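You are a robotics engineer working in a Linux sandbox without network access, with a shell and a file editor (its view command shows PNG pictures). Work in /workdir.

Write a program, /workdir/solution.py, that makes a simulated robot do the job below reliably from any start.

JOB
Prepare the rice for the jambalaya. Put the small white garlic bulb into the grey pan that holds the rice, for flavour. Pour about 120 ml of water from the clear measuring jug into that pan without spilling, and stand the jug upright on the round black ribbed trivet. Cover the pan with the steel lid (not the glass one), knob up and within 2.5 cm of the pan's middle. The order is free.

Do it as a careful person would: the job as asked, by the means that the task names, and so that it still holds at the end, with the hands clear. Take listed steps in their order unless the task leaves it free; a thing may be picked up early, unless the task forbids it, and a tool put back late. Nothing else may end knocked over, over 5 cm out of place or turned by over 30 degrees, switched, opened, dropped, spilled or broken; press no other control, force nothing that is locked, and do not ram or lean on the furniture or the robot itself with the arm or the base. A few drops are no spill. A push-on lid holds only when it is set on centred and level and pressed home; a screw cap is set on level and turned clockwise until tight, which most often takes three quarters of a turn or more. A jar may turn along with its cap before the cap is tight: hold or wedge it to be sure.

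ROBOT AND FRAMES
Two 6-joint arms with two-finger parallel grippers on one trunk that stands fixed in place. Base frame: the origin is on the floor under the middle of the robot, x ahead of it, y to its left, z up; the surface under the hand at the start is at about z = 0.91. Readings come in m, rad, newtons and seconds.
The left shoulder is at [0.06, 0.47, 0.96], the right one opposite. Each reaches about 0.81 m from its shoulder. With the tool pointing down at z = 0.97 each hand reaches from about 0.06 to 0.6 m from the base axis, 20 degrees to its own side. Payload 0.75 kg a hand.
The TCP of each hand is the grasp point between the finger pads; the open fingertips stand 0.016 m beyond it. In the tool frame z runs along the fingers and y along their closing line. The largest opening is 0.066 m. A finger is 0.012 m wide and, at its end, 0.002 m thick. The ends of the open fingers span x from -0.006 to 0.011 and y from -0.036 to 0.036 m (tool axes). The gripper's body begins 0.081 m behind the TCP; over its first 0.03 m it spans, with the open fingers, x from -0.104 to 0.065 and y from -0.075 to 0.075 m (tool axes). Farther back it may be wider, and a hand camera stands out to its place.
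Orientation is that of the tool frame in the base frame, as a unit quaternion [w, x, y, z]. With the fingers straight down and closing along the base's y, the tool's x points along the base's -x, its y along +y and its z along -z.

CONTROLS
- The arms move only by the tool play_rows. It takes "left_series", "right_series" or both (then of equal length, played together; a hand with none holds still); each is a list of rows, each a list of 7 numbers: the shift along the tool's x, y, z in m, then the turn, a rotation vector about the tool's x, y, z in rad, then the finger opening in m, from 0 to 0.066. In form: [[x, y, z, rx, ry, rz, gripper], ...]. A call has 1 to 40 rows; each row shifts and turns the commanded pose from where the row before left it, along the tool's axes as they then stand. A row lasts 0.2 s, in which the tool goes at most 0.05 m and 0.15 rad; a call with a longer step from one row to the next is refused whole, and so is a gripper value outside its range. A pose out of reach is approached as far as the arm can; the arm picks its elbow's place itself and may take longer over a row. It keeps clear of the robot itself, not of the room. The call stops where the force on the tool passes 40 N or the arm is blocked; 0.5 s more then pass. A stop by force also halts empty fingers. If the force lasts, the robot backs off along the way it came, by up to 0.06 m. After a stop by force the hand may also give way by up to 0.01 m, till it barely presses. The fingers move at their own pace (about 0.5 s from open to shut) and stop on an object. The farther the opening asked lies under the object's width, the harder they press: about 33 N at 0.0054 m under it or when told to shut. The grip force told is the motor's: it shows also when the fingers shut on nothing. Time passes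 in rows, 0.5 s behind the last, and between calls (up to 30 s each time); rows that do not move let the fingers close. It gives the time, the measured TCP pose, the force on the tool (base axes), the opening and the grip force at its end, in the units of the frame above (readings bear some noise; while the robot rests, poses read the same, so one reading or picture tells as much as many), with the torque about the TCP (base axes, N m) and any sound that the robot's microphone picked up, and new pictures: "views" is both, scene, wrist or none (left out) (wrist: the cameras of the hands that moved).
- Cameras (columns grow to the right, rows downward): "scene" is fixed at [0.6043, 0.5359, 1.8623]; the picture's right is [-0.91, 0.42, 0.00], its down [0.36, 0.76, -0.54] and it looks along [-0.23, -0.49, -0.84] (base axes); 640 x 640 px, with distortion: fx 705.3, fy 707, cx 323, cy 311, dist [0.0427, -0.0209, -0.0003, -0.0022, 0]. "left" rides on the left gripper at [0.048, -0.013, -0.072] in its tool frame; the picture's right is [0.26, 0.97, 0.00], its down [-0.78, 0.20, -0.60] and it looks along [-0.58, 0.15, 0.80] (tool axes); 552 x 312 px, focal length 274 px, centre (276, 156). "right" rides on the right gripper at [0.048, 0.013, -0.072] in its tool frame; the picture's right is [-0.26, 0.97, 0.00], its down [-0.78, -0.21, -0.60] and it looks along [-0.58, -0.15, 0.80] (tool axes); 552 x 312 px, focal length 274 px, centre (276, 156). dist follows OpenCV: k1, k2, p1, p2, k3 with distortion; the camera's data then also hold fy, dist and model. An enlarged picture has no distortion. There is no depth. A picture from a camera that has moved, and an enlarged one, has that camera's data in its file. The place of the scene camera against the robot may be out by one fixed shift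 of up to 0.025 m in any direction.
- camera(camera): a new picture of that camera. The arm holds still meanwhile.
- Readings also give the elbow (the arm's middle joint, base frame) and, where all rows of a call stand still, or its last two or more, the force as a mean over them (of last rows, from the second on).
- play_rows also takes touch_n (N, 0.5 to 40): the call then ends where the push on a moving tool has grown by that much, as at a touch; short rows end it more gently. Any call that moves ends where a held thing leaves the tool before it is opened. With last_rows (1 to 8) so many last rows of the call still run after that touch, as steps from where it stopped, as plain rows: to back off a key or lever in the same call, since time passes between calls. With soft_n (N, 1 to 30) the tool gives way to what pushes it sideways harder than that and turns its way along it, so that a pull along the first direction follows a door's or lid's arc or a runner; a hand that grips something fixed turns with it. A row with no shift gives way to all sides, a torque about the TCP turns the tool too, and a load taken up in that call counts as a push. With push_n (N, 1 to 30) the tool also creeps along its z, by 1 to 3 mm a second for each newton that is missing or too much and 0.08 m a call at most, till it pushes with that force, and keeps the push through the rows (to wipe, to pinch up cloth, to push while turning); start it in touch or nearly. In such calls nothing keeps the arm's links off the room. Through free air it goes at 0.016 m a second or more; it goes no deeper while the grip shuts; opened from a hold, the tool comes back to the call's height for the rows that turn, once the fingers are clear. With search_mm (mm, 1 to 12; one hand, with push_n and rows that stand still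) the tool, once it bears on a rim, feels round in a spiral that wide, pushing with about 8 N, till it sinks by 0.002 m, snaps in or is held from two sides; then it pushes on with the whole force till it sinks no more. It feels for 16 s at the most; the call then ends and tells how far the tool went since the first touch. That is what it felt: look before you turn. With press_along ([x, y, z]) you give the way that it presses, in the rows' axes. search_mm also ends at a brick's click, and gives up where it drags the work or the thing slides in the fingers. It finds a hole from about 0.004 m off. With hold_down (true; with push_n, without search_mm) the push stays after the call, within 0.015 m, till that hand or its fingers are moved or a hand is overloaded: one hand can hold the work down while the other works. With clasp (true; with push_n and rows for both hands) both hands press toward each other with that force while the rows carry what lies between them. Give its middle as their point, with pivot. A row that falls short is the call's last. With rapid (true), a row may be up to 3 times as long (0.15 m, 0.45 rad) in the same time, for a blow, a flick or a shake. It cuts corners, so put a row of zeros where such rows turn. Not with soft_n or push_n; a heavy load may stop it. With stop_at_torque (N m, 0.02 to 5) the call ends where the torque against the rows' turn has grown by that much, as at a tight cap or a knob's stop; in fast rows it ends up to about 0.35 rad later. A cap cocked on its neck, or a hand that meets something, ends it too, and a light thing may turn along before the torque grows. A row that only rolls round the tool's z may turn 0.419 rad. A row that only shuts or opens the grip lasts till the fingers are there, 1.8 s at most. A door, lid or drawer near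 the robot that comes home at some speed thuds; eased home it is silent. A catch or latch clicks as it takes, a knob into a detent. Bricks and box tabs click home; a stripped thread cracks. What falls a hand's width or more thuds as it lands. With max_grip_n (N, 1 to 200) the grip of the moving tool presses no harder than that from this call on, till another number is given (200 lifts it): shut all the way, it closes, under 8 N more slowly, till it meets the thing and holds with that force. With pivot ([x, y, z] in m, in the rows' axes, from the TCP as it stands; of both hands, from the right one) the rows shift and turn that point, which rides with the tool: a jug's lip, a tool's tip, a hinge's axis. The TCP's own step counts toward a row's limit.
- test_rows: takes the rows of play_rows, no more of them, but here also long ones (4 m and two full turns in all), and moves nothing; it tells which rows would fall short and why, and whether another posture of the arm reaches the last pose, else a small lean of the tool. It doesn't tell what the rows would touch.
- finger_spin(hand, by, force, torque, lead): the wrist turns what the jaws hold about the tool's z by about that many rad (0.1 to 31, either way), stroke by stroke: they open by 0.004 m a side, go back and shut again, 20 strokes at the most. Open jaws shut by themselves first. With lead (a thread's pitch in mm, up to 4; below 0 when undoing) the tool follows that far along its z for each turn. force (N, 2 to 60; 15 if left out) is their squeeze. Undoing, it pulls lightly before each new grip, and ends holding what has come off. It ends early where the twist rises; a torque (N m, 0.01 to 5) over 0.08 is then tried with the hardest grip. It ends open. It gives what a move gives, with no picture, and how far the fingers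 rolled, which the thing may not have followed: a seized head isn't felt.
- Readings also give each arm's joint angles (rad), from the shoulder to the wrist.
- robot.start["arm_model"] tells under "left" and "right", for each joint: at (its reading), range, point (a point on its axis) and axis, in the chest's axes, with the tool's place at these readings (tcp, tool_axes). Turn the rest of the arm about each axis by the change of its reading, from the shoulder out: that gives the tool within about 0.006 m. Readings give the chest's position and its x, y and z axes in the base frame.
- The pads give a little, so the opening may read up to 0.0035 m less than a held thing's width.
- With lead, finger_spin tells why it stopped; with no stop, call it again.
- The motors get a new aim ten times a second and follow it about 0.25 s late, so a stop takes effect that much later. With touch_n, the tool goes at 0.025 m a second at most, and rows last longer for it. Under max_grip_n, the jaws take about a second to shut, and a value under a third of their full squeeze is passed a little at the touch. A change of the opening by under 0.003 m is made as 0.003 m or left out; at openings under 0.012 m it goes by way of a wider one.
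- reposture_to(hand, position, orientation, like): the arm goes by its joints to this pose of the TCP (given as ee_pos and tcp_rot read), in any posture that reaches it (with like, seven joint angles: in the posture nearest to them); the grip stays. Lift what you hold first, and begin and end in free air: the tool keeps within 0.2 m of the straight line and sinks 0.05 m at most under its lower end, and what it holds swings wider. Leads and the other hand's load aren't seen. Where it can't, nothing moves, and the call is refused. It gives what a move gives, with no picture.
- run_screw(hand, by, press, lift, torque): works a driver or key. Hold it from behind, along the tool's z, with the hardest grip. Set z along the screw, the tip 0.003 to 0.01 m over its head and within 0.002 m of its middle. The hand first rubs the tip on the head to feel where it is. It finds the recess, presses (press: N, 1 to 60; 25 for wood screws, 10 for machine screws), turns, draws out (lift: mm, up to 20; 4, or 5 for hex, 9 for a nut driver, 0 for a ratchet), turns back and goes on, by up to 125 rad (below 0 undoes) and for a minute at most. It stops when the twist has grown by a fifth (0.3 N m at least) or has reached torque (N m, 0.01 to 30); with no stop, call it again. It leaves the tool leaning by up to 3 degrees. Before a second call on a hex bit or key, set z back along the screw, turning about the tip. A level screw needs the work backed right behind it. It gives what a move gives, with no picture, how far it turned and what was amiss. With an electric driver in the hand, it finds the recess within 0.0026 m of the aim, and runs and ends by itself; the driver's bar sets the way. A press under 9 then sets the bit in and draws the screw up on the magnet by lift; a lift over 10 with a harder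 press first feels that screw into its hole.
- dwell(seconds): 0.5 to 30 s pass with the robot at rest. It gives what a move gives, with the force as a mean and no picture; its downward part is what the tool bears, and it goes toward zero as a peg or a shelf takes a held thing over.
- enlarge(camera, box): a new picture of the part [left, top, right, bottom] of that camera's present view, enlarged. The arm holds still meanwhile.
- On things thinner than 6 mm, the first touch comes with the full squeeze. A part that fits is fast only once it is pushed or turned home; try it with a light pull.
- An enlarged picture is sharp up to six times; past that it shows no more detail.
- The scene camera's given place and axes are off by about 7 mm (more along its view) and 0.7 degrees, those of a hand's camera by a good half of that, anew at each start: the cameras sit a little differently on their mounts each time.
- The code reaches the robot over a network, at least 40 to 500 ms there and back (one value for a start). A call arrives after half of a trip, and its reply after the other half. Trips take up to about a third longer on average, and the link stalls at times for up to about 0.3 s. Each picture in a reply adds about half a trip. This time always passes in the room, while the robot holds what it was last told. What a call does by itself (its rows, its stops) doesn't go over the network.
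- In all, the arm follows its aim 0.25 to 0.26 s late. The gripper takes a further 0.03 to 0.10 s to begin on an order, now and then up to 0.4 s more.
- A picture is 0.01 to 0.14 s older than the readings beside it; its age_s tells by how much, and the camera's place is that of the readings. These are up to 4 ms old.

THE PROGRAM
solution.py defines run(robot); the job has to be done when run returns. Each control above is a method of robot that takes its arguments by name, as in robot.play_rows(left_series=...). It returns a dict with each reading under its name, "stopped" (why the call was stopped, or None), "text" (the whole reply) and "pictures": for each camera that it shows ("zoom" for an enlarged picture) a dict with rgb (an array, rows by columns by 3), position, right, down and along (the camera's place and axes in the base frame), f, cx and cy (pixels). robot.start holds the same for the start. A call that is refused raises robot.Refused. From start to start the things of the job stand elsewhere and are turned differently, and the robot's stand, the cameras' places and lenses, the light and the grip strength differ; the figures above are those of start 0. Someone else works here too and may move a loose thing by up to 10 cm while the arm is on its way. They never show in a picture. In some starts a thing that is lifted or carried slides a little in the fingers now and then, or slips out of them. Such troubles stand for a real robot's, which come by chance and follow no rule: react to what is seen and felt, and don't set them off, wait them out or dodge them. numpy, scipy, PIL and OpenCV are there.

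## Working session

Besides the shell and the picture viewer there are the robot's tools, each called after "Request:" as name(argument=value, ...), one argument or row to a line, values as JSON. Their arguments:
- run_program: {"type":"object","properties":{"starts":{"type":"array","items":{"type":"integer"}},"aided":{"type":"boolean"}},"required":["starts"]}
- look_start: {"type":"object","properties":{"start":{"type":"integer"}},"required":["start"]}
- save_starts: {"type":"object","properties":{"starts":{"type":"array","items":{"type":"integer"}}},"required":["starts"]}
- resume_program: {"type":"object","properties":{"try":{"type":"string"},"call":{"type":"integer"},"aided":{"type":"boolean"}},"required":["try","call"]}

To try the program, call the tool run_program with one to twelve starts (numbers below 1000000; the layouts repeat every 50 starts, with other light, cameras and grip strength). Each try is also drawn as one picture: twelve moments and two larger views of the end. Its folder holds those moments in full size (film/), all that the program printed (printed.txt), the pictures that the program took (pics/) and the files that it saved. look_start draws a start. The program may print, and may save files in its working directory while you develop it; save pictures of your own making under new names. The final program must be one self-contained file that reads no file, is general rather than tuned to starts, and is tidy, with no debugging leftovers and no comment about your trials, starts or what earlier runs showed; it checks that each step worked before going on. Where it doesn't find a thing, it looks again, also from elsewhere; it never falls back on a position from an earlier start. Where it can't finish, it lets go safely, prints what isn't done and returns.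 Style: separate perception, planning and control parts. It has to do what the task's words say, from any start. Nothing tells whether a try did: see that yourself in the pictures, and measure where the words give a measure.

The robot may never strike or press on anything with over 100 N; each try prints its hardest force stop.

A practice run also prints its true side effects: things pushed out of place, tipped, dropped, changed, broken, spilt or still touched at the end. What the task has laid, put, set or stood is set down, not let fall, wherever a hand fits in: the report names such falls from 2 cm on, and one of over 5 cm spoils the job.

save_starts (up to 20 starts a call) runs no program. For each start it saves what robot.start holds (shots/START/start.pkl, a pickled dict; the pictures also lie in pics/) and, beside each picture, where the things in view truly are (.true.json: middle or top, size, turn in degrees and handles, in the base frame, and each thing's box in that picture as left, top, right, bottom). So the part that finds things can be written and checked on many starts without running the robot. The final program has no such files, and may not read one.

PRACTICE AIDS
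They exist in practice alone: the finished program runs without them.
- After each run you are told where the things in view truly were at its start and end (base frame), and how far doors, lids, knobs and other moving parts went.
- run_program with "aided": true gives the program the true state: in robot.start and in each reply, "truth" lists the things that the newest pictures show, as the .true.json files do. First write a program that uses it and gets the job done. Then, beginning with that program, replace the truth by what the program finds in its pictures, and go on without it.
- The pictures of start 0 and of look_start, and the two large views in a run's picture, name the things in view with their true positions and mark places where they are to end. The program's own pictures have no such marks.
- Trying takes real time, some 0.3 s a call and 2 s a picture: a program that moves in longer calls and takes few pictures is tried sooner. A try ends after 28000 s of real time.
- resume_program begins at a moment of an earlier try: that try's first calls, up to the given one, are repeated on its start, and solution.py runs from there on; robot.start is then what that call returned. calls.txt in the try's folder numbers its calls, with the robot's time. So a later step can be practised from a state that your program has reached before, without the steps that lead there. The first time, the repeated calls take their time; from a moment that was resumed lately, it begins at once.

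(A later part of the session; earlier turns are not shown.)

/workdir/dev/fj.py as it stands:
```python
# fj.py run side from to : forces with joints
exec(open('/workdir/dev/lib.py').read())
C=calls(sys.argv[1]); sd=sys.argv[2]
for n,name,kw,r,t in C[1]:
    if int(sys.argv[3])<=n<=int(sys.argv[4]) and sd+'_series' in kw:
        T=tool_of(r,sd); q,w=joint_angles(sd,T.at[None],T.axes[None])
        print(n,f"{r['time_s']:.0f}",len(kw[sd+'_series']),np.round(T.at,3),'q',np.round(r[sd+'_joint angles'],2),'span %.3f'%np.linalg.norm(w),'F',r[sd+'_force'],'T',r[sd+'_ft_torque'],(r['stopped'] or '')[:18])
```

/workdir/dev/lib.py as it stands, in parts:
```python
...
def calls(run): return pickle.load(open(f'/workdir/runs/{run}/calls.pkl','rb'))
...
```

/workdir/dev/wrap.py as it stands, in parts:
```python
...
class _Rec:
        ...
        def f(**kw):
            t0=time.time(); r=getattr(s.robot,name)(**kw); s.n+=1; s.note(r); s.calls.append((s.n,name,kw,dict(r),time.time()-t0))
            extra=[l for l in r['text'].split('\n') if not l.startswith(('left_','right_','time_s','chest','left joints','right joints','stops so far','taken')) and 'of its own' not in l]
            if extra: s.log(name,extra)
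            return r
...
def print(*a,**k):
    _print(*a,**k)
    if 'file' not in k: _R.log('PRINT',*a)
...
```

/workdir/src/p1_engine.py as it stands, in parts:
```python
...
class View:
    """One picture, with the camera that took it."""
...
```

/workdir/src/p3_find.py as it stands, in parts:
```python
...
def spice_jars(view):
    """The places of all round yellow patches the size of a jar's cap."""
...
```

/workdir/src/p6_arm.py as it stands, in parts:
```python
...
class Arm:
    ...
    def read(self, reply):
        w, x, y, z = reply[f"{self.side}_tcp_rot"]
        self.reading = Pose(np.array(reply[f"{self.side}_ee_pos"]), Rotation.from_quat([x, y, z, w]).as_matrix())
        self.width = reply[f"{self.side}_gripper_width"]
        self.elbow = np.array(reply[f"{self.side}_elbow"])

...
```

Request:
run_program(
  starts=[102,103,104,106,109,112,113,114,115,116,117,119],
  aided=true,
)

```text
start 102: the program ran to its end; ended at 431 s after 169 calls; force stops 0; side effects: none; picture: runs/020_start102/film.png
truly, at the start (base frame, m): garlic bulb middle [0.309, 0.247, 0.936], turned -82.0 degrees; rice pan middle [0.509, 0.04, 0.962], turned -4.0 degrees; measuring jug middle [0.35, -0.212, 0.982], turned 177.0 degrees; trivet top [0.557, -0.247, 0.928], turned 83.0 degrees; steel lid middle [0.535, 0.273, 0.937], turned -9.0 degrees; rice pan rim top [0.509, 0.04, 1.014], turned -4.0 degrees; lid middle [0.44, -0.53, 1.004], turned 90.0 degrees; lid middle [0.41, -0.6, 1.004], turned 90.0 degrees; oregano jar middle [0.44, -0.53, 0.96], turned 90.0 degrees; paprika jar middle [0.41, -0.6, 0.96], turned 90.0 degrees; salt shaker middle [0.43, -0.67, 0.954], turned 90.0 degrees; pepper mill middle [0.38, -0.75, 1.0], turned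 90.0 degrees; lid middle [0.4, -0.85, 1.087], turned 90.0 degrees; trivet middle [0.557, -0.247, 0.919], turned 83.0 degrees; hot sauce bottle middle [0.4, -0.85, 1.001], turned 90.0 degrees
truly, at the end (base frame, m): rice pan middle [0.499, 0.034, 0.962], turned 3.0 degrees; measuring jug middle [0.548, -0.236, 1.0], turned 155.0 degrees; trivet top [0.557, -0.247, 0.928], turned 83.0 degrees; steel lid middle [0.503, 0.03, 1.039], turned -9.0 degrees; rice pan rim top [0.499, 0.034, 1.014], turned 3.0 degrees; lid middle [0.41, -0.6, 1.004], turned 90.0 degrees; lid middle [0.44, -0.53, 1.004], turned 90.0 degrees; paprika jar middle [0.41, -0.6, 0.96], turned 90.0 degrees; pepper mill middle [0.38, -0.75, 1.0], turned 90.0 degrees; oregano jar middle [0.44, -0.53, 0.96], turned 90.0 degrees; salt shaker middle [0.43, -0.67, 0.954], turned 90.0 degrees; lid middle [0.4, -0.85, 1.087], turned 90.0 degrees; hot sauce bottle middle [0.4, -0.85, 1.001], turned 90.0 degrees
truly, parts that move: heat dial turns from 0 (shut) to 180 (open) degrees: 0 at the start, 0 to 0 on the way, 0 at the end; kitchen timer's dial turns from 0 (shut) to 355 (open) degrees: 0 at the start, 0 to 0 on the way, 0 at the end
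Trying again, because the garlic slipped out of the fingers.
Water poured into the pan: 124 ml
Done.

start 103: the program ran to its end; ended at 53 s after 35 calls; force stops 0; side effects: none; picture: runs/020_start103/film.png
truly, at the start (base frame, m): garlic bulb middle [0.441, 0.224, 0.936], turned -173.0 degrees; rice pan middle [0.407, 0.037, 0.962], turned 103.0 degrees; measuring jug middle [0.361, -0.228, 0.982], turned 98.0 degrees; trivet top [0.58, -0.305, 0.928], turned -90.0 degrees; steel lid middle [0.685, 0.241, 0.937], turned 23.0 degrees; rice pan rim top [0.407, 0.037, 1.014], turned 103.0 degrees; lid middle [0.44, -0.53, 1.004], turned 90.0 degrees; oregano jar middle [0.44, -0.53, 0.96], turned 90.0 degrees; paprika jar middle [0.41, -0.6, 0.96], turned 90.0 degrees; salt shaker middle [0.43, -0.67, 0.954], turned 90.0 degrees; pepper mill middle [0.38, -0.75, 1.0], turned 90.0 degrees; trivet middle [0.58, -0.305, 0.919], turned -90.0 degrees; hot sauce bottle middle [0.4, -0.85, 1.001], turned 90.0 degrees
truly, at the end (base frame, m): garlic bulb middle [0.441, 0.224, 0.936], turned -173.0 degrees; rice pan middle [0.407, 0.037, 0.962], turned 103.0 degrees; measuring jug middle [0.361, -0.228, 0.982], turned 98.0 degrees; trivet top [0.58, -0.305, 0.928], turned -90.0 degrees; steel lid middle [0.685, 0.241, 0.937], turned 23.0 degrees; rice pan rim top [0.407, 0.037, 1.014], turned 103.0 degrees; lid middle [0.41, -0.6, 1.004], turned 90.0 degrees; lid middle [0.44, -0.53, 1.004], turned 90.0 degrees; paprika jar middle [0.41, -0.6, 0.96], turned 90.0 degrees; pepper mill middle [0.38, -0.75, 1.0], turned 90.0 degrees; oregano jar middle [0.44, -0.53, 0.96], turned 90.0 degrees; salt shaker middle [0.43, -0.67, 0.954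], turned 90.0 degrees; hot sauce bottle middle [0.4, -0.85, 1.001], turned 90.0 degrees; onion middle [0.4, 0.89, 0.949], turned 90.0 degrees
Trying again, because there is no clear way to the garlic.
Trying again, because there is no clear way to the garlic.
Trying again, because there is no clear way to the garlic.
Trying again, because there is no clear way to the garlic.
Stopping, because there is no clear way to the garlic. Not done: put the garlic into the pan, pour the water and stand the jug on the trivet, cover the pan.

start 104: the program ran to its end; ended at 395 s after 147 calls; force stops 0; side effects: none; picture: runs/020_start104/film.png
truly, at the start (base frame, m): garlic bulb middle [0.417, 0.184, 0.936], turned 107.0 degrees; rice pan middle [0.38, -0.034, 0.962], turned 89.0 degrees; measuring jug middle [0.358, -0.262, 0.982], turned -90.0 degrees; trivet top [0.59, -0.29, 0.928], turned 90.0 degrees; steel lid middle [0.587, 0.293, 0.937], turned 72.0 degrees; rice pan rim top [0.38, -0.034, 1.014], turned 89.0 degrees; lid middle [0.44, -0.58, 1.004], turned 90.0 degrees; lid middle [0.41, -0.65, 1.004], turned 90.0 degrees; oregano jar middle [0.44, -0.58, 0.96], turned 90.0 degrees; paprika jar middle [0.41, -0.65, 0.96], turned 90.0 degrees; salt shaker middle [0.43, -0.72, 0.954], turned 90.0 degrees; pepper mill middle [0.38, -0.8, 1.0], turned 90.0 degrees; trivet middle [0.59, -0.29, 0.919], turned 90.0 degrees; onion middle [0.4, 0.84, 0.949], turned 90.0 degrees; lid middle [0.4, -0.9, 1.087], turned 90.0 degrees
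truly, at the end (base frame, m): rice pan middle [0.381, -0.035, 0.962], turned 89.0 degrees; measuring jug middle [0.585, -0.297, 1.0], turned -131.0 degrees; steel lid middle [0.384, -0.037, 1.039], turned 12.0 degrees; rice pan rim top [0.381, -0.035, 1.014], turned 89.0 degrees; lid middle [0.41, -0.65, 1.004], turned 90.0 degrees; lid middle [0.44, -0.58, 1.004], turned 90.0 degrees; paprika jar middle [0.41, -0.65, 0.96], turned 90.0 degrees; oregano jar middle [0.44, -0.58, 0.96], turned 90.0 degrees; pepper mill middle [0.38, -0.8, 1.0], turned 90.0 degrees; salt shaker middle [0.43, -0.72, 0.954], turned 90.0 degrees; lid middle [0.4, -0.9, 1.087], turned 90.0 degrees; hot sauce bottle middle [0.4, -0.9, 1.001], turned 90.0 degrees
truly, parts that move: kitchen timer's dial turns from 0 (shut) to 355 (open) degrees: 0 at the start, 0 to 0 on the way, 0 at the end
Water poured into the pan: 126 ml
Done.

start 106: the program ran to its end; ended at 417 s after 161 calls; force stops 0; side effects: none; picture: runs/020_start106/film.png
truly, at the start (base frame, m): garlic bulb middle [0.462, 0.332, 0.936], turned 141.0 degrees; rice pan middle [0.45, 0.05, 0.962], turned 90.0 degrees; measuring jug middle [0.363, -0.204, 0.982], turned 77.0 degrees; trivet top [0.59, -0.19, 0.928], turned 90.0 degrees; steel lid middle [0.638, 0.285, 0.937], turned -9.0 degrees; rice pan rim top [0.45, 0.05, 1.014], turned 90.0 degrees; lid middle [0.41, -0.55, 1.004], turned 90.0 degrees; lid middle [0.44, -0.48, 1.004], turned 90.0 degrees; paprika jar middle [0.41, -0.55, 0.96], turned 90.0 degrees; oregano jar middle [0.44, -0.48, 0.96], turned 90.0 degrees; salt shaker middle [0.43, -0.62, 0.954], turned 90.0 degrees; pepper mill middle [0.38, -0.7, 1.0],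 turned 90.0 degrees; hot sauce bottle middle [0.4, -0.8, 1.001], turned 90.0 degrees; glass lid middle [0.665, -0.57, 0.949], turned 115.0 degrees
truly, at the end (base frame, m): rice pan middle [0.45, 0.049, 0.962], turned 90.0 degrees; measuring jug middle [0.577, -0.189, 1.0], turned 167.0 degrees; trivet top [0.59, -0.19, 0.928], turned 90.0 degrees; steel lid middle [0.452, 0.051, 1.039], turned -32.0 degrees; rice pan rim top [0.45, 0.049, 1.014], turned 90.0 degrees; pepper mill middle [0.38, -0.7, 1.0], turned 90.0 degrees; lid middle [0.4, -0.8, 1.087], turned 90.0 degrees; salt shaker middle [0.43, -0.62, 0.954], turned 90.0 degrees; hot sauce bottle middle [0.4, -0.8, 1.001], turned 90.0 degrees
truly, parts that move: heat dial turns from 0 (shut) to 180 (open) degrees: 0 at the start, 0 to 0 on the way, 0 at the end; kitchen timer's dial turns from 0 (shut) to 355 (open) degrees: 0 at the start, 0 to 0 on the way, 0 at the end
Water poured into the pan: 119 ml
Done.

start 109: the program ran to its end; ended at 290 s after 138 calls; force stops 0; side effects: none; picture: runs/020_start109/film.png
truly, at the start (base frame, m): garlic bulb middle [0.411, 0.299, 0.936], turned -35.0 degrees; rice pan middle [0.389, 0.036, 0.962], turned -87.0 degrees; measuring jug middle [0.35, -0.262, 0.982], turned 85.0 degrees; trivet top [0.565, -0.23, 0.928], turned -1.0 degrees; steel lid middle [0.579, 0.314, 0.937], turned 171.0 degrees; rice pan rim top [0.389, 0.036, 1.014], turned -87.0 degrees; lid middle [0.44, -0.53, 1.004], turned 90.0 degrees; lid middle [0.41, -0.6, 1.004], turned 90.0 degrees; oregano jar middle [0.44, -0.53, 0.96], turned 90.0 degrees; paprika jar middle [0.41, -0.6, 0.96], turned 90.0 degrees; salt shaker middle [0.43,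 -0.67, 0.954], turned 90.0 degrees; pepper mill middle [0.38, -0.75, 1.0], turned 90.0 degrees; hot sauce bottle middle [0.4, -0.85, 1.001], turned 90.0 degrees; trivet middle [0.565, -0.23, 0.919], turned -1.0 degrees
truly, at the end (base frame, m): rice pan middle [0.389, 0.036, 0.962], turned -87.0 degrees; measuring jug middle [0.554, -0.226, 1.0], turned 168.0 degrees; trivet top [0.565, -0.23, 0.928], turned -1.0 degrees; steel lid middle [0.387, 0.037, 1.039], turned 136.0 degrees; rice pan rim top [0.389, 0.036, 1.014], turned -87.0 degrees; lid middle [0.41, -0.6, 1.004], turned 90.0 degrees; lid middle [0.44, -0.53, 1.004], turned 90.0 degrees; pepper mill middle [0.38, -0.75, 1.0], turned 90.0 degrees; paprika jar middle [0.41, -0.6, 0.96], turned 90.0 degrees; lid middle [0.4, -0.85, 1.087], turned 90.0 degrees; salt shaker middle [0.43, -0.67, 0.954], turned 90.0 degrees; oregano jar middle [0.44, -0.53, 0.96], turned 90.0 degrees
truly, parts that move: heat dial turns from 0 (shut) to 180 (open) degrees: 0 at the start, 0 to 0 on the way, 0 at the end; kitchen timer's dial turns from 0 (shut) to 355 (open) degrees: 0 at the start, 0 to 0 on the way, 0 at the end
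Water poured into the pan: 118 ml
Done.

start 112: the program ran to its end; ended at 413 s after 157 calls; force stops 0; side effects: none; picture: runs/020_start112/film.png
truly, at the start (base frame, m): garlic bulb middle [0.399, 0.069, 0.936], turned -155.0 degrees; rice pan middle [0.554, -0.031, 0.962], turned -1.0 degrees; measuring jug middle [0.412, -0.249, 0.982], turned -129.0 degrees; trivet top [0.631, -0.267, 0.928], turned 87.0 degrees; steel lid middle [0.715, 0.279, 0.937], turned -33.0 degrees; rice pan rim top [0.554, -0.031, 1.014], turned -1.0 degrees; lid middle [0.49, -0.58, 1.004], turned 90.0 degrees; lid middle [0.46, -0.65, 1.004], turned 90.0 degrees; oregano jar middle [0.49, -0.58, 0.96], turned 90.0 degrees; pepper mill middle [0.43, -0.8, 1.0], turned 90.0 degrees
truly, at the end (base frame, m): rice pan middle [0.55, -0.029, 0.962], turned 4.0 degrees; measuring jug middle [0.627, -0.282, 1.0], turned -121.0 degrees; trivet top [0.631, -0.267, 0.928], turned 87.0 degrees; steel lid middle [0.552, -0.026, 1.039], turned -60.0 degrees; rice pan rim top [0.55, -0.029, 1.014], turned 4.0 degrees; lid middle [0.46, -0.65, 1.004], turned 90.0 degrees; lid middle [0.49, -0.58, 1.004], turned 90.0 degrees; paprika jar middle [0.46, -0.65, 0.96], turned 90.0 degrees; oregano jar middle [0.49, -0.58, 0.96], turned 90.0 degrees; pepper mill middle [0.43, -0.8, 1.0], turned 90.0 degrees; onion middle [0.45, 0.84, 0.949], turned 90.0 degrees; hot sauce bottle middle [0.45, -0.9, 1.001], turned 90.0 degrees
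truly, parts that move: heat dial turns from 0 (shut) to 180 (open) degrees: 0 at the start, 0 to 0 on the way, 0 at the end; kitchen timer's dial turns from 0 (shut) to 355 (open) degrees: 0 at the start, 0 to 0 on the way, 0 at the end
Water poured into the pan: 127 ml
Done.

start 113: the program ran to its end; ended at 364 s after 146 calls; force stops 0; side effects: garlic bulb was let fall 2 cm into its place; picture: runs/020_start113/film.png
truly, at the start (base frame, m): garlic bulb middle [0.371, 0.207, 0.936], turned 16.0 degrees; rice pan middle [0.51, -0.043, 0.962], turned -165.0 degrees; measuring jug middle [0.422, -0.357, 0.982], turned -112.0 degrees; trivet top [0.64, -0.29, 0.928], turned 90.0 degrees; steel lid middle [0.541, 0.196, 0.937], turned -4.0 degrees; rice pan rim top [0.51, -0.043, 1.014], turned -165.0 degrees; lid middle [0.49, -0.58, 1.004], turned 90.0 degrees; lid middle [0.46, -0.65, 1.004], turned 90.0 degrees; oregano jar middle [0.49, -0.58, 0.96], turned 90.0 degrees; paprika jar middle [0.46, -0.65, 0.96], turned 90.0 degrees; salt shaker middle [0.48, -0.72, 0.954], turned 90.0 degrees; pepper mill middle [0.43, -0.8, 1.0], turned 90.0 degrees
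truly, at the end (base frame, m): rice pan middle [0.511, -0.037, 0.962], turned -170.0 degrees; measuring jug middle [0.638, -0.301, 1.0], turned -119.0 degrees; trivet top [0.64, -0.29, 0.928], turned 90.0 degrees; steel lid middle [0.514, -0.036, 1.038], turned -64.0 degrees; rice pan rim top [0.511, -0.037, 1.014], turned -170.0 degrees; lid middle [0.46, -0.65, 1.004], turned 90.0 degrees; lid middle [0.49, -0.58, 1.004], turned 90.0 degrees; paprika jar middle [0.46, -0.65, 0.96], turned 90.0 degrees; oregano jar middle [0.49, -0.58, 0.96], turned 90.0 degrees; pepper mill middle [0.43, -0.8, 1.0], turned 90.0 degrees; salt shaker middle [0.48, -0.72, 0.954], turned 90.0 degrees; hot sauce bottle middle [0.45, -0.9, 1.001], turned 90.0 degrees
truly, parts that move: heat dial turns from 0 (shut) to 180 (open) degrees: 0 at the start, 0 to 0 on the way, 0 at the end; kitchen timer's dial turns from 0 (shut) to 355 (open) degrees: 0 at the start, 0 to 0 on the way, 0 at the end
Water poured into the pan: 116 ml
Done.

start 114: the program ran to its end; ended at 338 s after 143 calls; force stops 0; side effects: none; picture: runs/020_start114/film.png
truly, at the start (base frame, m): garlic bulb middle [0.429, 0.34, 0.936], turned 115.0 degrees; rice pan middle [0.408, 0.058, 0.962], turned -14.0 degrees; measuring jug middle [0.363, -0.198, 0.982], turned -115.0 degrees; trivet top [0.568, -0.269, 0.928], turned -93.0 degrees; steel lid middle [0.618, 0.417, 0.937], turned -163.0 degrees; rice pan rim top [0.408, 0.058, 1.014], turned -14.0 degrees; lid middle [0.41, -0.55, 1.004], turned 90.0 degrees; lid middle [0.44, -0.48, 1.004], turned 90.0 degrees; paprika jar middle [0.41, -0.55, 0.96], turned 90.0 degrees; oregano jar middle [0.44, -0.48, 0.96],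 turned 90.0 degrees; salt shaker middle [0.43, -0.62, 0.954], turned 90.0 degrees; pepper mill middle [0.38, -0.7, 1.0], turned 90.0 degrees; hot sauce bottle middle [0.4, -0.8, 1.001], turned 90.0 degrees; trivet middle [0.568, -0.269, 0.919], turned -93.0 degrees; glass lid middle [0.665, -0.57, 0.949], turned 115.0 degrees
truly, at the end (base frame, m): rice pan middle [0.408, 0.058, 0.962], turned -14.0 degrees; measuring jug middle [0.569, -0.286, 1.0], turned -120.0 degrees; trivet top [0.568, -0.269, 0.928], turned -92.0 degrees; steel lid middle [0.407, 0.06, 1.035], turned 149.0 degrees; rice pan rim top [0.408, 0.058, 1.014], turned -14.0 degrees; lid middle [0.41, -0.55, 1.004], turned 90.0 degrees; lid middle [0.44, -0.48, 1.004], turned 90.0 degrees; pepper mill middle [0.38, -0.7, 1.0], turned 90.0 degrees; paprika jar middle [0.41, -0.55, 0.96], turned 90.0 degrees; salt shaker middle [0.43, -0.62, 0.954], turned 90.0 degrees; oregano jar middle [0.44, -0.48, 0.96], turned 90.0 degrees; hot sauce bottle middle [0.4, -0.8, 1.001], turned 90.0 degrees
truly, parts that move: heat dial turns from 0 (shut) to 180 (open) degrees: 0 at the start, 0 to 0 on the way, 0 at the end; kitchen timer's dial turns from 0 (shut) to 355 (open) degrees: 0 at the start, 0 to 0 on the way, 0 at the end
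Water poured into the pan: 117 ml
Done.

start 115: the program ran to its end; ended at 421 s after 154 calls; force stops 0; side effects: none; picture: runs/020_start115/film.png
truly, at the start (base frame, m): garlic bulb middle [0.532, 0.237, 0.936], turned -34.0 degrees; rice pan middle [0.424, 0.011, 0.962], turned -164.0 degrees; measuring jug middle [0.441, -0.242, 0.982], turned 107.0 degrees; trivet top [0.64, -0.24, 0.928], turned 90.0 degrees; steel lid middle [0.738, 0.159, 0.937], turned 106.0 degrees; rice pan rim top [0.424, 0.011, 1.014], turned -164.0 degrees; lid middle [0.49, -0.53, 1.004], turned 90.0 degrees; lid middle [0.46, -0.6, 1.004], turned 90.0 degrees; oregano jar middle [0.49, -0.53, 0.96], turned 90.0 degrees; paprika jar middle [0.46, -0.6, 0.96], turned 90.0 degrees; salt shaker middle [0.48, -0.67, 0.954], turned 90.0 degrees; pepper mill middle [0.43, -0.75, 1.0], turned 90.0 degrees
truly, at the end (base frame, m): rice pan middle [0.424, 0.012, 0.962], turned -163.0 degrees; measuring jug middle [0.625, -0.235, 1.0], turned 155.0 degrees; steel lid middle [0.426, 0.011, 1.035], turned 106.0 degrees; rice pan rim top [0.424, 0.012, 1.014], turned -163.0 degrees; lid middle [0.46, -0.6, 1.004], turned 90.0 degrees; lid middle [0.49, -0.53, 1.004], turned 90.0 degrees; paprika jar middle [0.46, -0.6, 0.96], turned 90.0 degrees; pepper mill middle [0.43, -0.75, 1.0], turned 90.0 degrees; oregano jar middle [0.49, -0.53, 0.96], turned 90.0 degrees; salt shaker middle [0.48, -0.67, 0.954], turned 90.0 degrees; lid middle [0.45, -0.85, 1.087], turned 90.0 degrees; hot sauce bottle middle [0.45, -0.85, 1.001], turned 90.0 degrees; onion middle [0.45, 0.89, 0.949], turned 90.0 degrees
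truly, parts that move: heat dial turns from 0 (shut) to 180 (open) degrees: 0 at the start, 0 to 0 on the way, 0 at the end; kitchen timer's dial turns from 0 (shut) to 355 (open) degrees: 0 at the start, 0 to 0 on the way, 0 at the end
Water poured into the pan: 124 ml
Done.

start 116: the program ran to its end; ended at 395 s after 150 calls; force stops 0; side effects: none; picture: runs/020_start116/film.png
truly, at the start (base frame, m): garlic bulb middle [0.436, 0.181, 0.936], turned 54.0 degrees; rice pan middle [0.501, -0.02, 0.962], turned 96.0 degrees; measuring jug middle [0.413, -0.267, 0.982], turned 99.0 degrees; trivet top [0.599, -0.248, 0.928], turned -96.0 degrees; steel lid middle [0.688, 0.349, 0.937], turned 56.0 degrees; rice pan rim top [0.501, -0.02, 1.014], turned 96.0 degrees; lid middle [0.49, -0.53, 1.004], turned 90.0 degrees; lid middle [0.46, -0.6, 1.004], turned 90.0 degrees; oregano jar middle [0.49, -0.53, 0.96], turned 90.0 degrees; paprika jar middle [0.46, -0.6, 0.96], turned 90.0 degrees; salt shaker middle [0.48, -0.67, 0.954], turned 90.0 degrees; pepper mill middle [0.43, -0.75, 1.0], turned 90.0 degrees; trivet middle [0.599, -0.248, 0.919], turned -96.0 degrees; hot sauce bottle middle [0.45, -0.85, 1.001], turned 90.0 degrees
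truly, at the end (base frame, m): rice pan middle [0.498, -0.022, 0.962], turned 97.0 degrees; measuring jug middle [0.591, -0.241, 1.0], turned 153.0 degrees; trivet top [0.599, -0.248, 0.928], turned -96.0 degrees; steel lid middle [0.496, -0.021, 1.038], turned 33.0 degrees; rice pan rim top [0.498, -0.022, 1.014], turned 97.0 degrees; lid middle [0.46, -0.6, 1.004], turned 90.0 degrees; lid middle [0.49, -0.53, 1.004], turned 90.0 degrees; paprika jar middle [0.46, -0.6, 0.96], turned 90.0 degrees; pepper mill middle [0.43, -0.75, 1.0], turned 90.0 degrees; oregano jar middle [0.49, -0.53, 0.96], turned 90.0 degrees; salt shaker middle [0.48, -0.67, 0.954], turned 90.0 degrees
truly, parts that move: heat dial turns from 0 (shut) to 180 (open) degrees: 0 at the start, 0 to 0 on the way, 0 at the end; kitchen timer's dial turns from 0 (shut) to 355 (open) degrees: 0 at the start, 0 to 0 on the way, 0 at the end
Water poured into the pan: 122 ml
Done.

start 117: the program ran to its end; ended at 411 s after 158 calls; force stops 0; side effects: none; picture: runs/020_start117/film.png
truly, at the start (base frame, m): garlic bulb middle [0.393, 0.259, 0.936], turned -94.0 degrees; rice pan middle [0.546, -0.027, 0.962], turned -95.0 degrees; measuring jug middle [0.409, -0.277, 0.982], turned -92.0 degrees; trivet top [0.626, -0.244, 0.928], turned -97.0 degrees; steel lid middle [0.661, 0.259, 0.937], turned 120.0 degrees; rice pan rim top [0.546, -0.027, 1.014], turned -95.0 degrees; lid middle [0.49, -0.58, 1.004], turned 90.0 degrees; lid middle [0.46, -0.65, 1.004], turned 90.0 degrees; oregano jar middle [0.49, -0.58, 0.96], turned 90.0 degrees; paprika jar middle [0.46, -0.65, 0.96], turned 90.0 degrees; salt shaker middle [0.48, -0.72, 0.954], turned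 90.0 degrees; pepper mill middle [0.43, -0.8, 1.0], turned 90.0 degrees
truly, at the end (base frame, m): rice pan middle [0.536, -0.022, 0.962], turned -89.0 degrees; measuring jug middle [0.626, -0.252, 1.0], turned -108.0 degrees; steel lid middle [0.535, -0.024, 1.039], turned 120.0 degrees; rice pan rim top [0.536, -0.022, 1.014], turned -89.0 degrees; lid middle [0.46, -0.65, 1.004], turned 90.0 degrees; lid middle [0.49, -0.58, 1.004], turned 90.0 degrees; paprika jar middle [0.46, -0.65, 0.96], turned 90.0 degrees; pepper mill middle [0.43, -0.8, 1.0], turned 90.0 degrees; oregano jar middle [0.49, -0.58, 0.96], turned 90.0 degrees; salt shaker middle [0.48, -0.72, 0.954], turned 90.0 degrees; lid middle [0.45, -0.9, 1.087], turned 90.0 degrees
truly, parts that move: heat dial turns from 0 (shut) to 180 (open) degrees: 0 at the start, 0 to 0 on the way, 0 at the end; kitchen timer's dial turns from 0 (shut) to 355 (open) degrees: 0 at the start, 0 to 0 on the way, 0 at the end
Water poured into the pan: 122 ml
Done.

start 119: the program ran to its end; ended at 485 s after 168 calls; force stops 0; side effects: none; picture: runs/020_start119/film.png
truly, at the start (base frame, m): garlic bulb middle [0.389, 0.2, 0.936], turned 162.0 degrees; rice pan middle [0.461, -0.006, 0.962], turned 172.0 degrees; measuring jug middle [0.424, -0.314, 0.982], turned -70.0 degrees; trivet top [0.64, -0.24, 0.928], turned 90.0 degrees; steel lid middle [0.714, 0.278, 0.937], turned -74.0 degrees; rice pan rim top [0.461, -0.006, 1.014], turned 172.0 degrees; lid middle [0.49, -0.53, 1.004], turned 90.0 degrees; lid middle [0.46, -0.6, 1.004], turned 90.0 degrees; oregano jar middle [0.49, -0.53, 0.96], turned 90.0 degrees; paprika jar middle [0.46, -0.6, 0.96], turned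 90.0 degrees; salt shaker middle [0.48, -0.67, 0.954], turned 90.0 degrees; pepper mill middle [0.43, -0.75, 1.0], turned 90.0 degrees; hot sauce bottle middle [0.45, -0.85, 1.001], turned 90.0 degrees
truly, at the end (base frame, m): rice pan middle [0.463, -0.005, 0.962], turned 168.0 degrees; measuring jug middle [0.641, -0.252, 1.0], turned -106.0 degrees; trivet top [0.64, -0.24, 0.928], turned 90.0 degrees; steel lid middle [0.465, -0.009, 1.039], turned -110.0 degrees; rice pan rim top [0.463, -0.005, 1.014], turned 168.0 degrees; lid middle [0.46, -0.6, 1.004], turned 90.0 degrees; lid middle [0.49, -0.53, 1.004], turned 90.0 degrees; paprika jar middle [0.46, -0.6, 0.96], turned 90.0 degrees; pepper mill middle [0.43, -0.75, 1.0], turned 90.0 degrees; oregano jar middle [0.49, -0.53, 0.96], turned 90.0 degrees; salt shaker middle [0.48, -0.67, 0.954], turned 90.0 degrees; lid middle [0.45, -0.85, 1.087], turned 90.0 degrees; hot sauce bottle middle [0.45, -0.85, 1.001], turned 90.0 degrees
truly, parts that move: heat dial turns from 0 (shut) to 180 (open) degrees: 0 at the start, 0 to 0 on the way, 0 at the end; kitchen timer's dial turns from 0 (shut) to 355 (open) degrees: 0 at the start, 0 to 0 on the way, 0 at the end
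Water poured into the pan: 141 ml
Trying again, because the left hand did not get where it was sent.
Done.
```

```bash
cd /workdir; grep -E "sight_held jug|\] tip|water [0-9]|PRINT|side of the pan" runs/020_start119/log.txt | sed -n '/side of the pan/,$p' | cut -c1-170 | sed 's/sight_held jug//; s/ sup//'; sed -n '/PRINT Water/,$p' runs/020_start119/log.txt | cut -c1-200 | head -24;  echo; sed -n '/grip garlic/,/garlic shows True/p' runs/020_start102/log.txt | cut -c1-190 | head -30
```

```text
[79 210s] plan the side of the pan 0.42 [ 0.4909 -0.2842  1.1043] heading -2 lean 72
[81 219s]  0.84/0.71/1.00 shift [6, 2, 1] turn [ 3.8 -0.1 -2.3] tilt 2.7 true [-9, 12, 7] t3 y1
[84 227s]  0.82/0.71/1.00 shift [-1, 0, 1] turn [ 0.1  0.2 -0.8] tilt 0.6 true [-9, 9, 2] t1 y-1
[85 227s]  0.82/0.71/1.00 shift [0, 0, 2] turn [ 0.1 -0.2  0. ] tilt 0.4 true [-10, 8, 3] t1 y-1
[85 227s] water 321.4 keeps at 59.54
[91 254s] tip aimed 61.63 reached 61.29
[92 254s]  0.83/0.70/1.00 shift [4, 2, 4] turn [ 2.6 -0.6 -2. ] tilt 1.4 true [-8, 10, 5] t2 y-0
[92 254s] water 321.4 keeps at 59.54
[98 280s] tip aimed 63.79 reached 63.96
[99 280s]  0.83/0.70/1.00 shift [0, 0, 1] turn [ 0.4 -0.2 -0.5] tilt 1.2 true [-8, 7, 2] t1 y-1
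[99 280s] water 259.7 keeps at 62.47
[105 311s] tip aimed 66.97 reached 66.57
[106 311s]  0.84/0.72/1.00 shift [1, 1, 1] turn [ 1.9 -4.5  2.8] tilt 5.3 true [-2, 10, 9] t5 y-1
[106 311s] water 227.8 keeps at 64.08
[114 352s] tip aimed 67.96 reached 68.01
[115 352s]  0.84/0.70/0.97 shift [0, -1, -1] turn [ 0.2 -0.2 -0.4] tilt 1.2 true [-8, 7, 3] t1 y-1
[115 352s] water 177.7 keeps at 66.80
[118 358s]  0.78/0.65/0.94 shift [0, -7, -3] turn [ 0.  -0.1  0.9] tilt 0.2 true [-6, 7, 3] t1 y-0
[130 383s] water 180.7 keeps at 66.62
[130 383s] PRINT Water poured into the pan: 141 ml
[154 457s] PRINT Trying again, because the left hand did not get where it was sent.
[168 485s] PRINT Done.
[130 383s] PRINT Water poured into the pan: 141 ml
[131 383s] confirm steel lid sup 0.87/0.83/1.00 shift [-2, 1, 5] turn [-0.4 -0.2  0. ] tilt 0.4 true [-5, 12, 5] t0
[133 395s] register sup 0.83/1.00 tcp [5, -3, 0] turn [-0.6  0.2  1.1]
[133 395s] plan the steel lid 1.15 [0.7144 0.2872 0.9549] heading -16 lean 43
[135 407s] settle left left [0, 2, 3] 0.5deg q2 [-39, -14] offset [-4, 7, 1] twist [0.2 0.3 1. ]
[136 407s] home_in steel lid sup 0.80/0.77/0.66 shift [0, -4, -1] turn [-0.6 -0.   0. ] tilt 0.6 
[139 414s] settle left left [2, -1, 2] 1.0deg q2 [-41, -13] offset [-3, 10, 2] twist [-0.2  0.5  1.4]
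[140 414s] home_in steel lid sup 0.81/0.77/0.70 shift [0, 0, 1] turn [-0.  0.  0.] tilt 0.1 
[140 414s] settle left left [1, -1, 4] 1.0deg q2 [-41, -13] offset [-3, 10, 1] twist [-0.2  0.5  1.5]
[141 417s] settle left left [0, 0, -1] 0.4deg q2 [-41, -16] offset [-3, 10, 1] twist [-0.2  0.5  1.5]
[142 421s] settle left left [-2, 0, -2] 0.4deg q2 [-41, -17] offset [-3, 10, 1] twist [-0.2  0.5  1.5]
[143 421s] home_in steel lid sup 0.85/0.79/0.61 shift [0, 0, 0] turn [-0.  0. -0.] tilt 0.1 
[143 421s] settle left left [-2, -1, -1] 0.5deg q2 [-41, -17] offset [-3, 10, 1] twist [-0.3  0.4  1.5]
[144 424s] grip steel lid rim=False width 0.0333 truth [0.714, 0.278, 0.937]
[146 427s] confirm pan sup 0.85/0.69/1.00 shift [0, 0, 0] turn [ 0.  0. -0.] tilt 0.0 true [-8, 10, 0] t0
[146 427s] plan the place for the steel lid 0.36 [0.4592 0.0024 1.0914] heading -52 lean 43
[149 445s] settle left left [1, 0, 1] 0.4deg q2 [-57, -4] offset [-3, 10, 1] twist [-0.3  0.4  1.5]
[150 445s] sight_held steel lid sup 0.94/0.91/0.47 shift [-3, 5, 6] turn [-1.4 -0.7  0. ] tilt 1.3 true [-7, 14, 8] t1
[154 457s] settle left left [-3, 2, -26] 3.3deg q2 [-51, -5] offset [-5, 15, 7] twist [-0.3  0.4  1.5]
[154 457s] PRINT Trying again, because the left hand did not get where it was sent.
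[155 457s] confirm pan sup 0.90/0.83/0.46 shift [0, 1, 3] turn [-0.1  0.  -0. ] tilt 0.1 true [-8, 12, 3] t0
[155 457s] plan the place for the steel lid 0.31 [0.4593 0.0019 1.0914] heading -52 lean 42
[157 464s] settle left left [1, 0, 0] 0.2deg q2 [-51, -3] offset [-5, 15, 7] twist [-0.3  0.4  1.5]
[158 464s] sight_held steel lid sup 0.93/0.89/0.49 shift [0, 0, 0] turn [-0.  -0.1 -0. ] tilt 0.1 true [-7, 15, 7] t1

[33 51s] grip garlic rim=False width 0.0493 truth [0.309, 0.243, 0.936]
[34 54s] play_rows ['stopped in row 8 (left hand): the held thing left the tool; the commanded pose is now the measured one']
[36 57s] PRINT Trying again, because the garlic slipped out of the fingers.
[37 57s] confirm garlic sup 0.74/0.50/0.75 shift [4, -4, 2] turn [-0.  0.  0.] tilt 0.0 true [18, -5, 2] t0
[39 60s] home_in garlic sup 0.83/0.62/1.00 shift [-10, -1, 6] turn [-0. -0. -0.] tilt 0.0 
[39 60s] plan the garlic 0.10 [0.33   0.2329 0.9354] heading -43 lean 10
[40 63s] settle left left [-1, 2, -2] 1.0deg q2 [-6, 0] offset [26, -12, -4] twist [-2.1 -1.5  1.4]
[41 63s] home_in garlic sup 0.83/0.63/0.75 shift [3, -3, 1] turn [ 0. -0. -0.] tilt 0.0 
[42 66s] settle left left [0, -1, -3] 0.5deg q2 [-6, 9] offset [22, -10, -5] twist [-2.1 -1.5  1.4]
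[43 66s] home_in garlic sup 0.90/0.65/1.00 shift [1, 1, -2] turn [-0. -0. -0.] tilt 0.0 
[43 66s] settle left left [1, 1, -4] 0.4deg q2 [-6, 9] offset [21, -11, -4] twist [-2.1 -1.4  1.4]
[44 68s] settle left left [0, 1, -1] 0.2deg q2 [-6, 11] offset [21, -11, -4] twist [-2.1 -1.4  1.4]
[45 70s] settle left left [0, 0, 0] 0.2deg q2 [-6, 10] offset [21, -11, -4] twist [-2.1 -1.4  1.4]
[46 70s] home_in garlic sup 0.91/0.72/0.88 shift [0, 1, -1] turn [-0. -0. -0.] tilt 0.0 
[46 70s] settle left left [0, 2, -1] 0.2deg q2 [-6, 10] offset [21, -12, -3] twist [-2.1 -1.4  1.4]
[47 72s] grip garlic rim=False width 0.0552 truth [0.31, 0.239, 0.936]
[49 74s] confirm pan sup 0.91/0.69/1.00 shift [0, 0, 0] turn [0. 0. 0.] tilt 0.0 true [16, -10, 0] t0
[49 74s] plan the pan 4.17 [0.5228 0.0311 0.9413] heading 154 lean 14
[51 88s] settle left left [1, 4, 11] 1.4deg q2 [-22, -8] offset [16, -13, 1] twist [-2.1 -1.5  1.4]
[52 88s] register sup 0.62/0.26 tcp [4, 2, 3] turn [-0.8 -2.7  1.6]
[52 88s] plan the pan 3.46 [0.5156 0.0346 0.9413] heading 154 lean 14
[55 100s] settle left left [0, 0, -3] 0.5deg q2 [-42, -8] offset [20, -11, 4] twist [-0.9  1.3  0.3]
[56 100s] drift pan sup 0.87/0.75/0.79 shift [0, 1, 1] turn [-0.   0.1  0. ] tilt 0.1 true [16, -10, 1] t0
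[57 103s] settle left left [0, 1, -2] 0.3deg q2 [-42, -8] offset [20, -11, 4] twist [-0.9  1.3  0.3]
[58 103s] drift pan sup 0.86/0.74/0.77 shift [0, 1, 1] turn [-0.   0.1 -0. ] tilt 0.1 true [16, -10, 1] t0
[65 148s] lower left [-2, 5, -18] truth [0.496, 0.035, 0.953]
[66 148s] drift pan sup 0.88/0.72/0.67 shift [-3, 0, 0] turn [ 0.1 -0.1  0. ] tilt 0.1 true [17, -10, 0] t0
[68 150s] release width 0.066 tool [0.5195 0.0289 0.9522]
[74 187s] register sup 0.81/0.52 tcp [2, 2, 1] turn [-1.9 -3.3  0.4]
[75 187s] garlic shows True
```

```bash
cd /workdir; cut -c1-190 runs/020_start103/log.txt | head -16; echo; sed -n '/plan the garlic/,/grip garlic/p' runs/020_start102/log.txt | cut -c1-150 | head -12; echo; python3 dev/fj.py 020_start119 left 149 154 | cut -c1-220
```

```text
[4 5s] confirm pan sup 0.88/0.70/1.00 shift [0, 0, 0] turn [-0.2  0.6  0. ] tilt 0.7 true [-6, -10, -13] t0
[6 5s] confirm steel lid sup 0.85/0.80/1.00 shift [-1, -3, 7] turn [ 0.3 -0.2  0. ] tilt 0.4 true [-5, -16, 7] t0
[8 5s] confirm trivet sup 0.80/0.76/1.00 shift [0, -2, 5] turn [ 0.3 -0.3  0. ] tilt 0.4 true [-4, -14, 5] t0
[10 5s] confirm jug sup 0.87/0.80/1.00 shift [-1, -3, 0] turn [ 0.1 -0.4 98.3] tilt 0.4 true [-6, -12, 0] t0 y0
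[10 5s] water 287.4 keeps at 61.13
[12 5s] confirm garlic sup 0.53/0.47/1.00 shift [-3, -15, 9] turn [-0. -0. -0.] tilt 0.1 true [350, -313, 9] t0
[15 18s] home_in pan sup 0.90/0.75/0.85 shift [-9, -4, 1] turn [-2.6  2.2 -0. ] tilt 3.4 
[16 18s] register sup 0.77/0.61 tcp [-2, -3, 0] turn [ 0.4 -0.2  1.3]
[17 18s] drift pan sup 0.90/0.70/1.00 shift [0, 0, 0] turn [ 0.  0. -0.] tilt 0.0 true [-6, -10, 0] t0
[18 18s] confirm garlic sup 0.55/0.48/1.00 shift [-4, -9, 12] turn [-0.1  0.  -0. ] tilt 0.1 true [349, -315, 12] t0
[20 27s] home_in garlic sup 0.37/0.30/1.00 REJECTED shift [43, -44, -3] turn [ 0. -0. -0.] tilt 0.0 
[21 27s] drift garlic sup 0.53/0.45/1.00 shift [0, 0, 0] turn [-0. -0.  0.] tilt 0.0 true [353, -306, 0] t0
[21 27s] plan the garlic inf None
[21 27s] PRINT Trying again, because there is no clear way to the garlic.
[22 27s] confirm garlic sup 0.52/0.46/1.00 shift [0, 0, 0] turn [-0.1 -0.  -0. ] tilt 0.1 true [353, -306, 0] t0
[24 30s] home_in garlic sup 0.41/0.34/1.00 shift [44, -40, 0] turn [-0.  0.  0.] tilt 0.0 

[22 36s] plan the garlic 0.10 [0.3265 0.2379 0.9354] heading -42 lean 10
[24 40s] settle left left [2, 1, 0] 0.2deg q2 [-6, 3] offset [25, -14, -4] twist [-2.1 -1.5  1.4]
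[25 40s] home_in garlic sup 0.78/0.58/0.92 shift [3, -2, 4] turn [ 0.  -0.1 -0. ] tilt 0.1 
[26 43s] settle left left [-2, 0, -1] 0.5deg q2 [-6, 4] offset [22, -12, -7] twist [-2.1 -1.4  1.4]
[27 43s] home_in garlic sup 0.85/0.64/1.00 shift [1, 1, -3] turn [ 0.  -0.1 -0. ] tilt 0.1 
[27 43s] settle left left [-1, 1, -4] 0.4deg q2 [-6, 4] offset [21, -12, -5] twist [-2.  -1.4  1.4]
[28 45s] settle left left [-1, 0, -1] 0.2deg q2 [-6, 6] offset [21, -12, -5] twist [-2.  -1.4  1.4]
[31 50s] settle left left [0, 0, 0] 0.2deg q2 [-13, 4] offset [21, -12, -5] twist [-2.  -1.4  1.4]
[32 50s] home_in garlic sup 0.87/0.72/0.88 shift [1, 1, -2] turn [-0. -0. -0.] tilt 0.0 
[32 50s] settle left left [0, 2, -2] 0.3deg q2 [-13, 4] offset [20, -14, -3] twist [-2.  -1.4  1.4]
[33 51s] grip garlic rim=False width 0.0493 truth [0.309, 0.243, 0.936]
[39 60s] plan the garlic 0.10 [0.33   0.2329 0.9354] heading -43 lean 10

149 445 4 [ 0.461 -0.008  1.089] q [ 0.86  0.46  0.    1.    0.04  0.92 -0.04] span 0.557 F [-16.1, 19.2, -10.3] T [-0.28, -0.37, -0.01] 
151 449 13 [ 0.465 -0.012  1.077] q [ 0.86  0.51  0.    0.96  0.03  0.95 -0.03] span 0.563 F [0.9, -2.1, 4.8] T [0.44, 0.25, 0.0] 
152 452 10 [ 0.462 -0.011  1.075] q [ 0.87  0.51  0.    0.96  0.04  0.96 -0.03] span 0.563 F [2.0, -1.8, 6.2] T [0.4, 0.31, -0.05] 
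153 455 10 [ 0.464 -0.012  1.075] q [ 0.86  0.52  0.    0.94  0.04  0.96 -0.04] span 0.564 F [-4.6, 4.1, 0.9] T [0.3, 0.11, 0.03] 
154 457 7 [ 0.468 -0.015  1.111] q [ 0.86  0.5   0.    0.88  0.04  0.96 -0.04] span 0.571 F [1.7, -1.2, -10.1] T [-0.4, -0.19, -0.01] 
```

```bash
cd /workdir; cat > dev/j103.py <<'E'
exec(open('/workdir/dev/lib.py').read())
C=calls(sys.argv[1]); f=[f for f in C[2] if f['who']=='register'][0]
print({k:v[0] for k,v in f['things'].items()})
for n,name,kw,r,_ in [(0,'s',{},C[0],0)]+C[1][:16]:
    for cam in ('scene','right'):
        if cam in r.get('pictures',{}): print(n,cam,[j.round(3).tolist() for j in spice_jars(View(r['pictures'][cam]))])
E
python3 dev/j103.py 020_start103
```

```text
{'JUG': array([ 0.3571, -0.2527,  0.91  ]), 'PAN': array([0.4014, 0.0273, 0.91  ]), 'LID': array([0.6817, 0.2327, 0.91  ]), 'TRIVET': array([ 0.5759, -0.3167,  0.91  ]), 'GARLIC': array([ 0.7944, -0.0821,  0.91  ])}
0 scene []
0 right [[0.432, -0.543, 1.008], [0.616, -0.505, 1.008]]
3 scene []
5 scene []
7 scene []
9 scene []
11 scene []
13 right [[0.392, -0.606, 1.008], [0.421, -0.541, 1.008], [0.797, -0.421, 1.008]]
```

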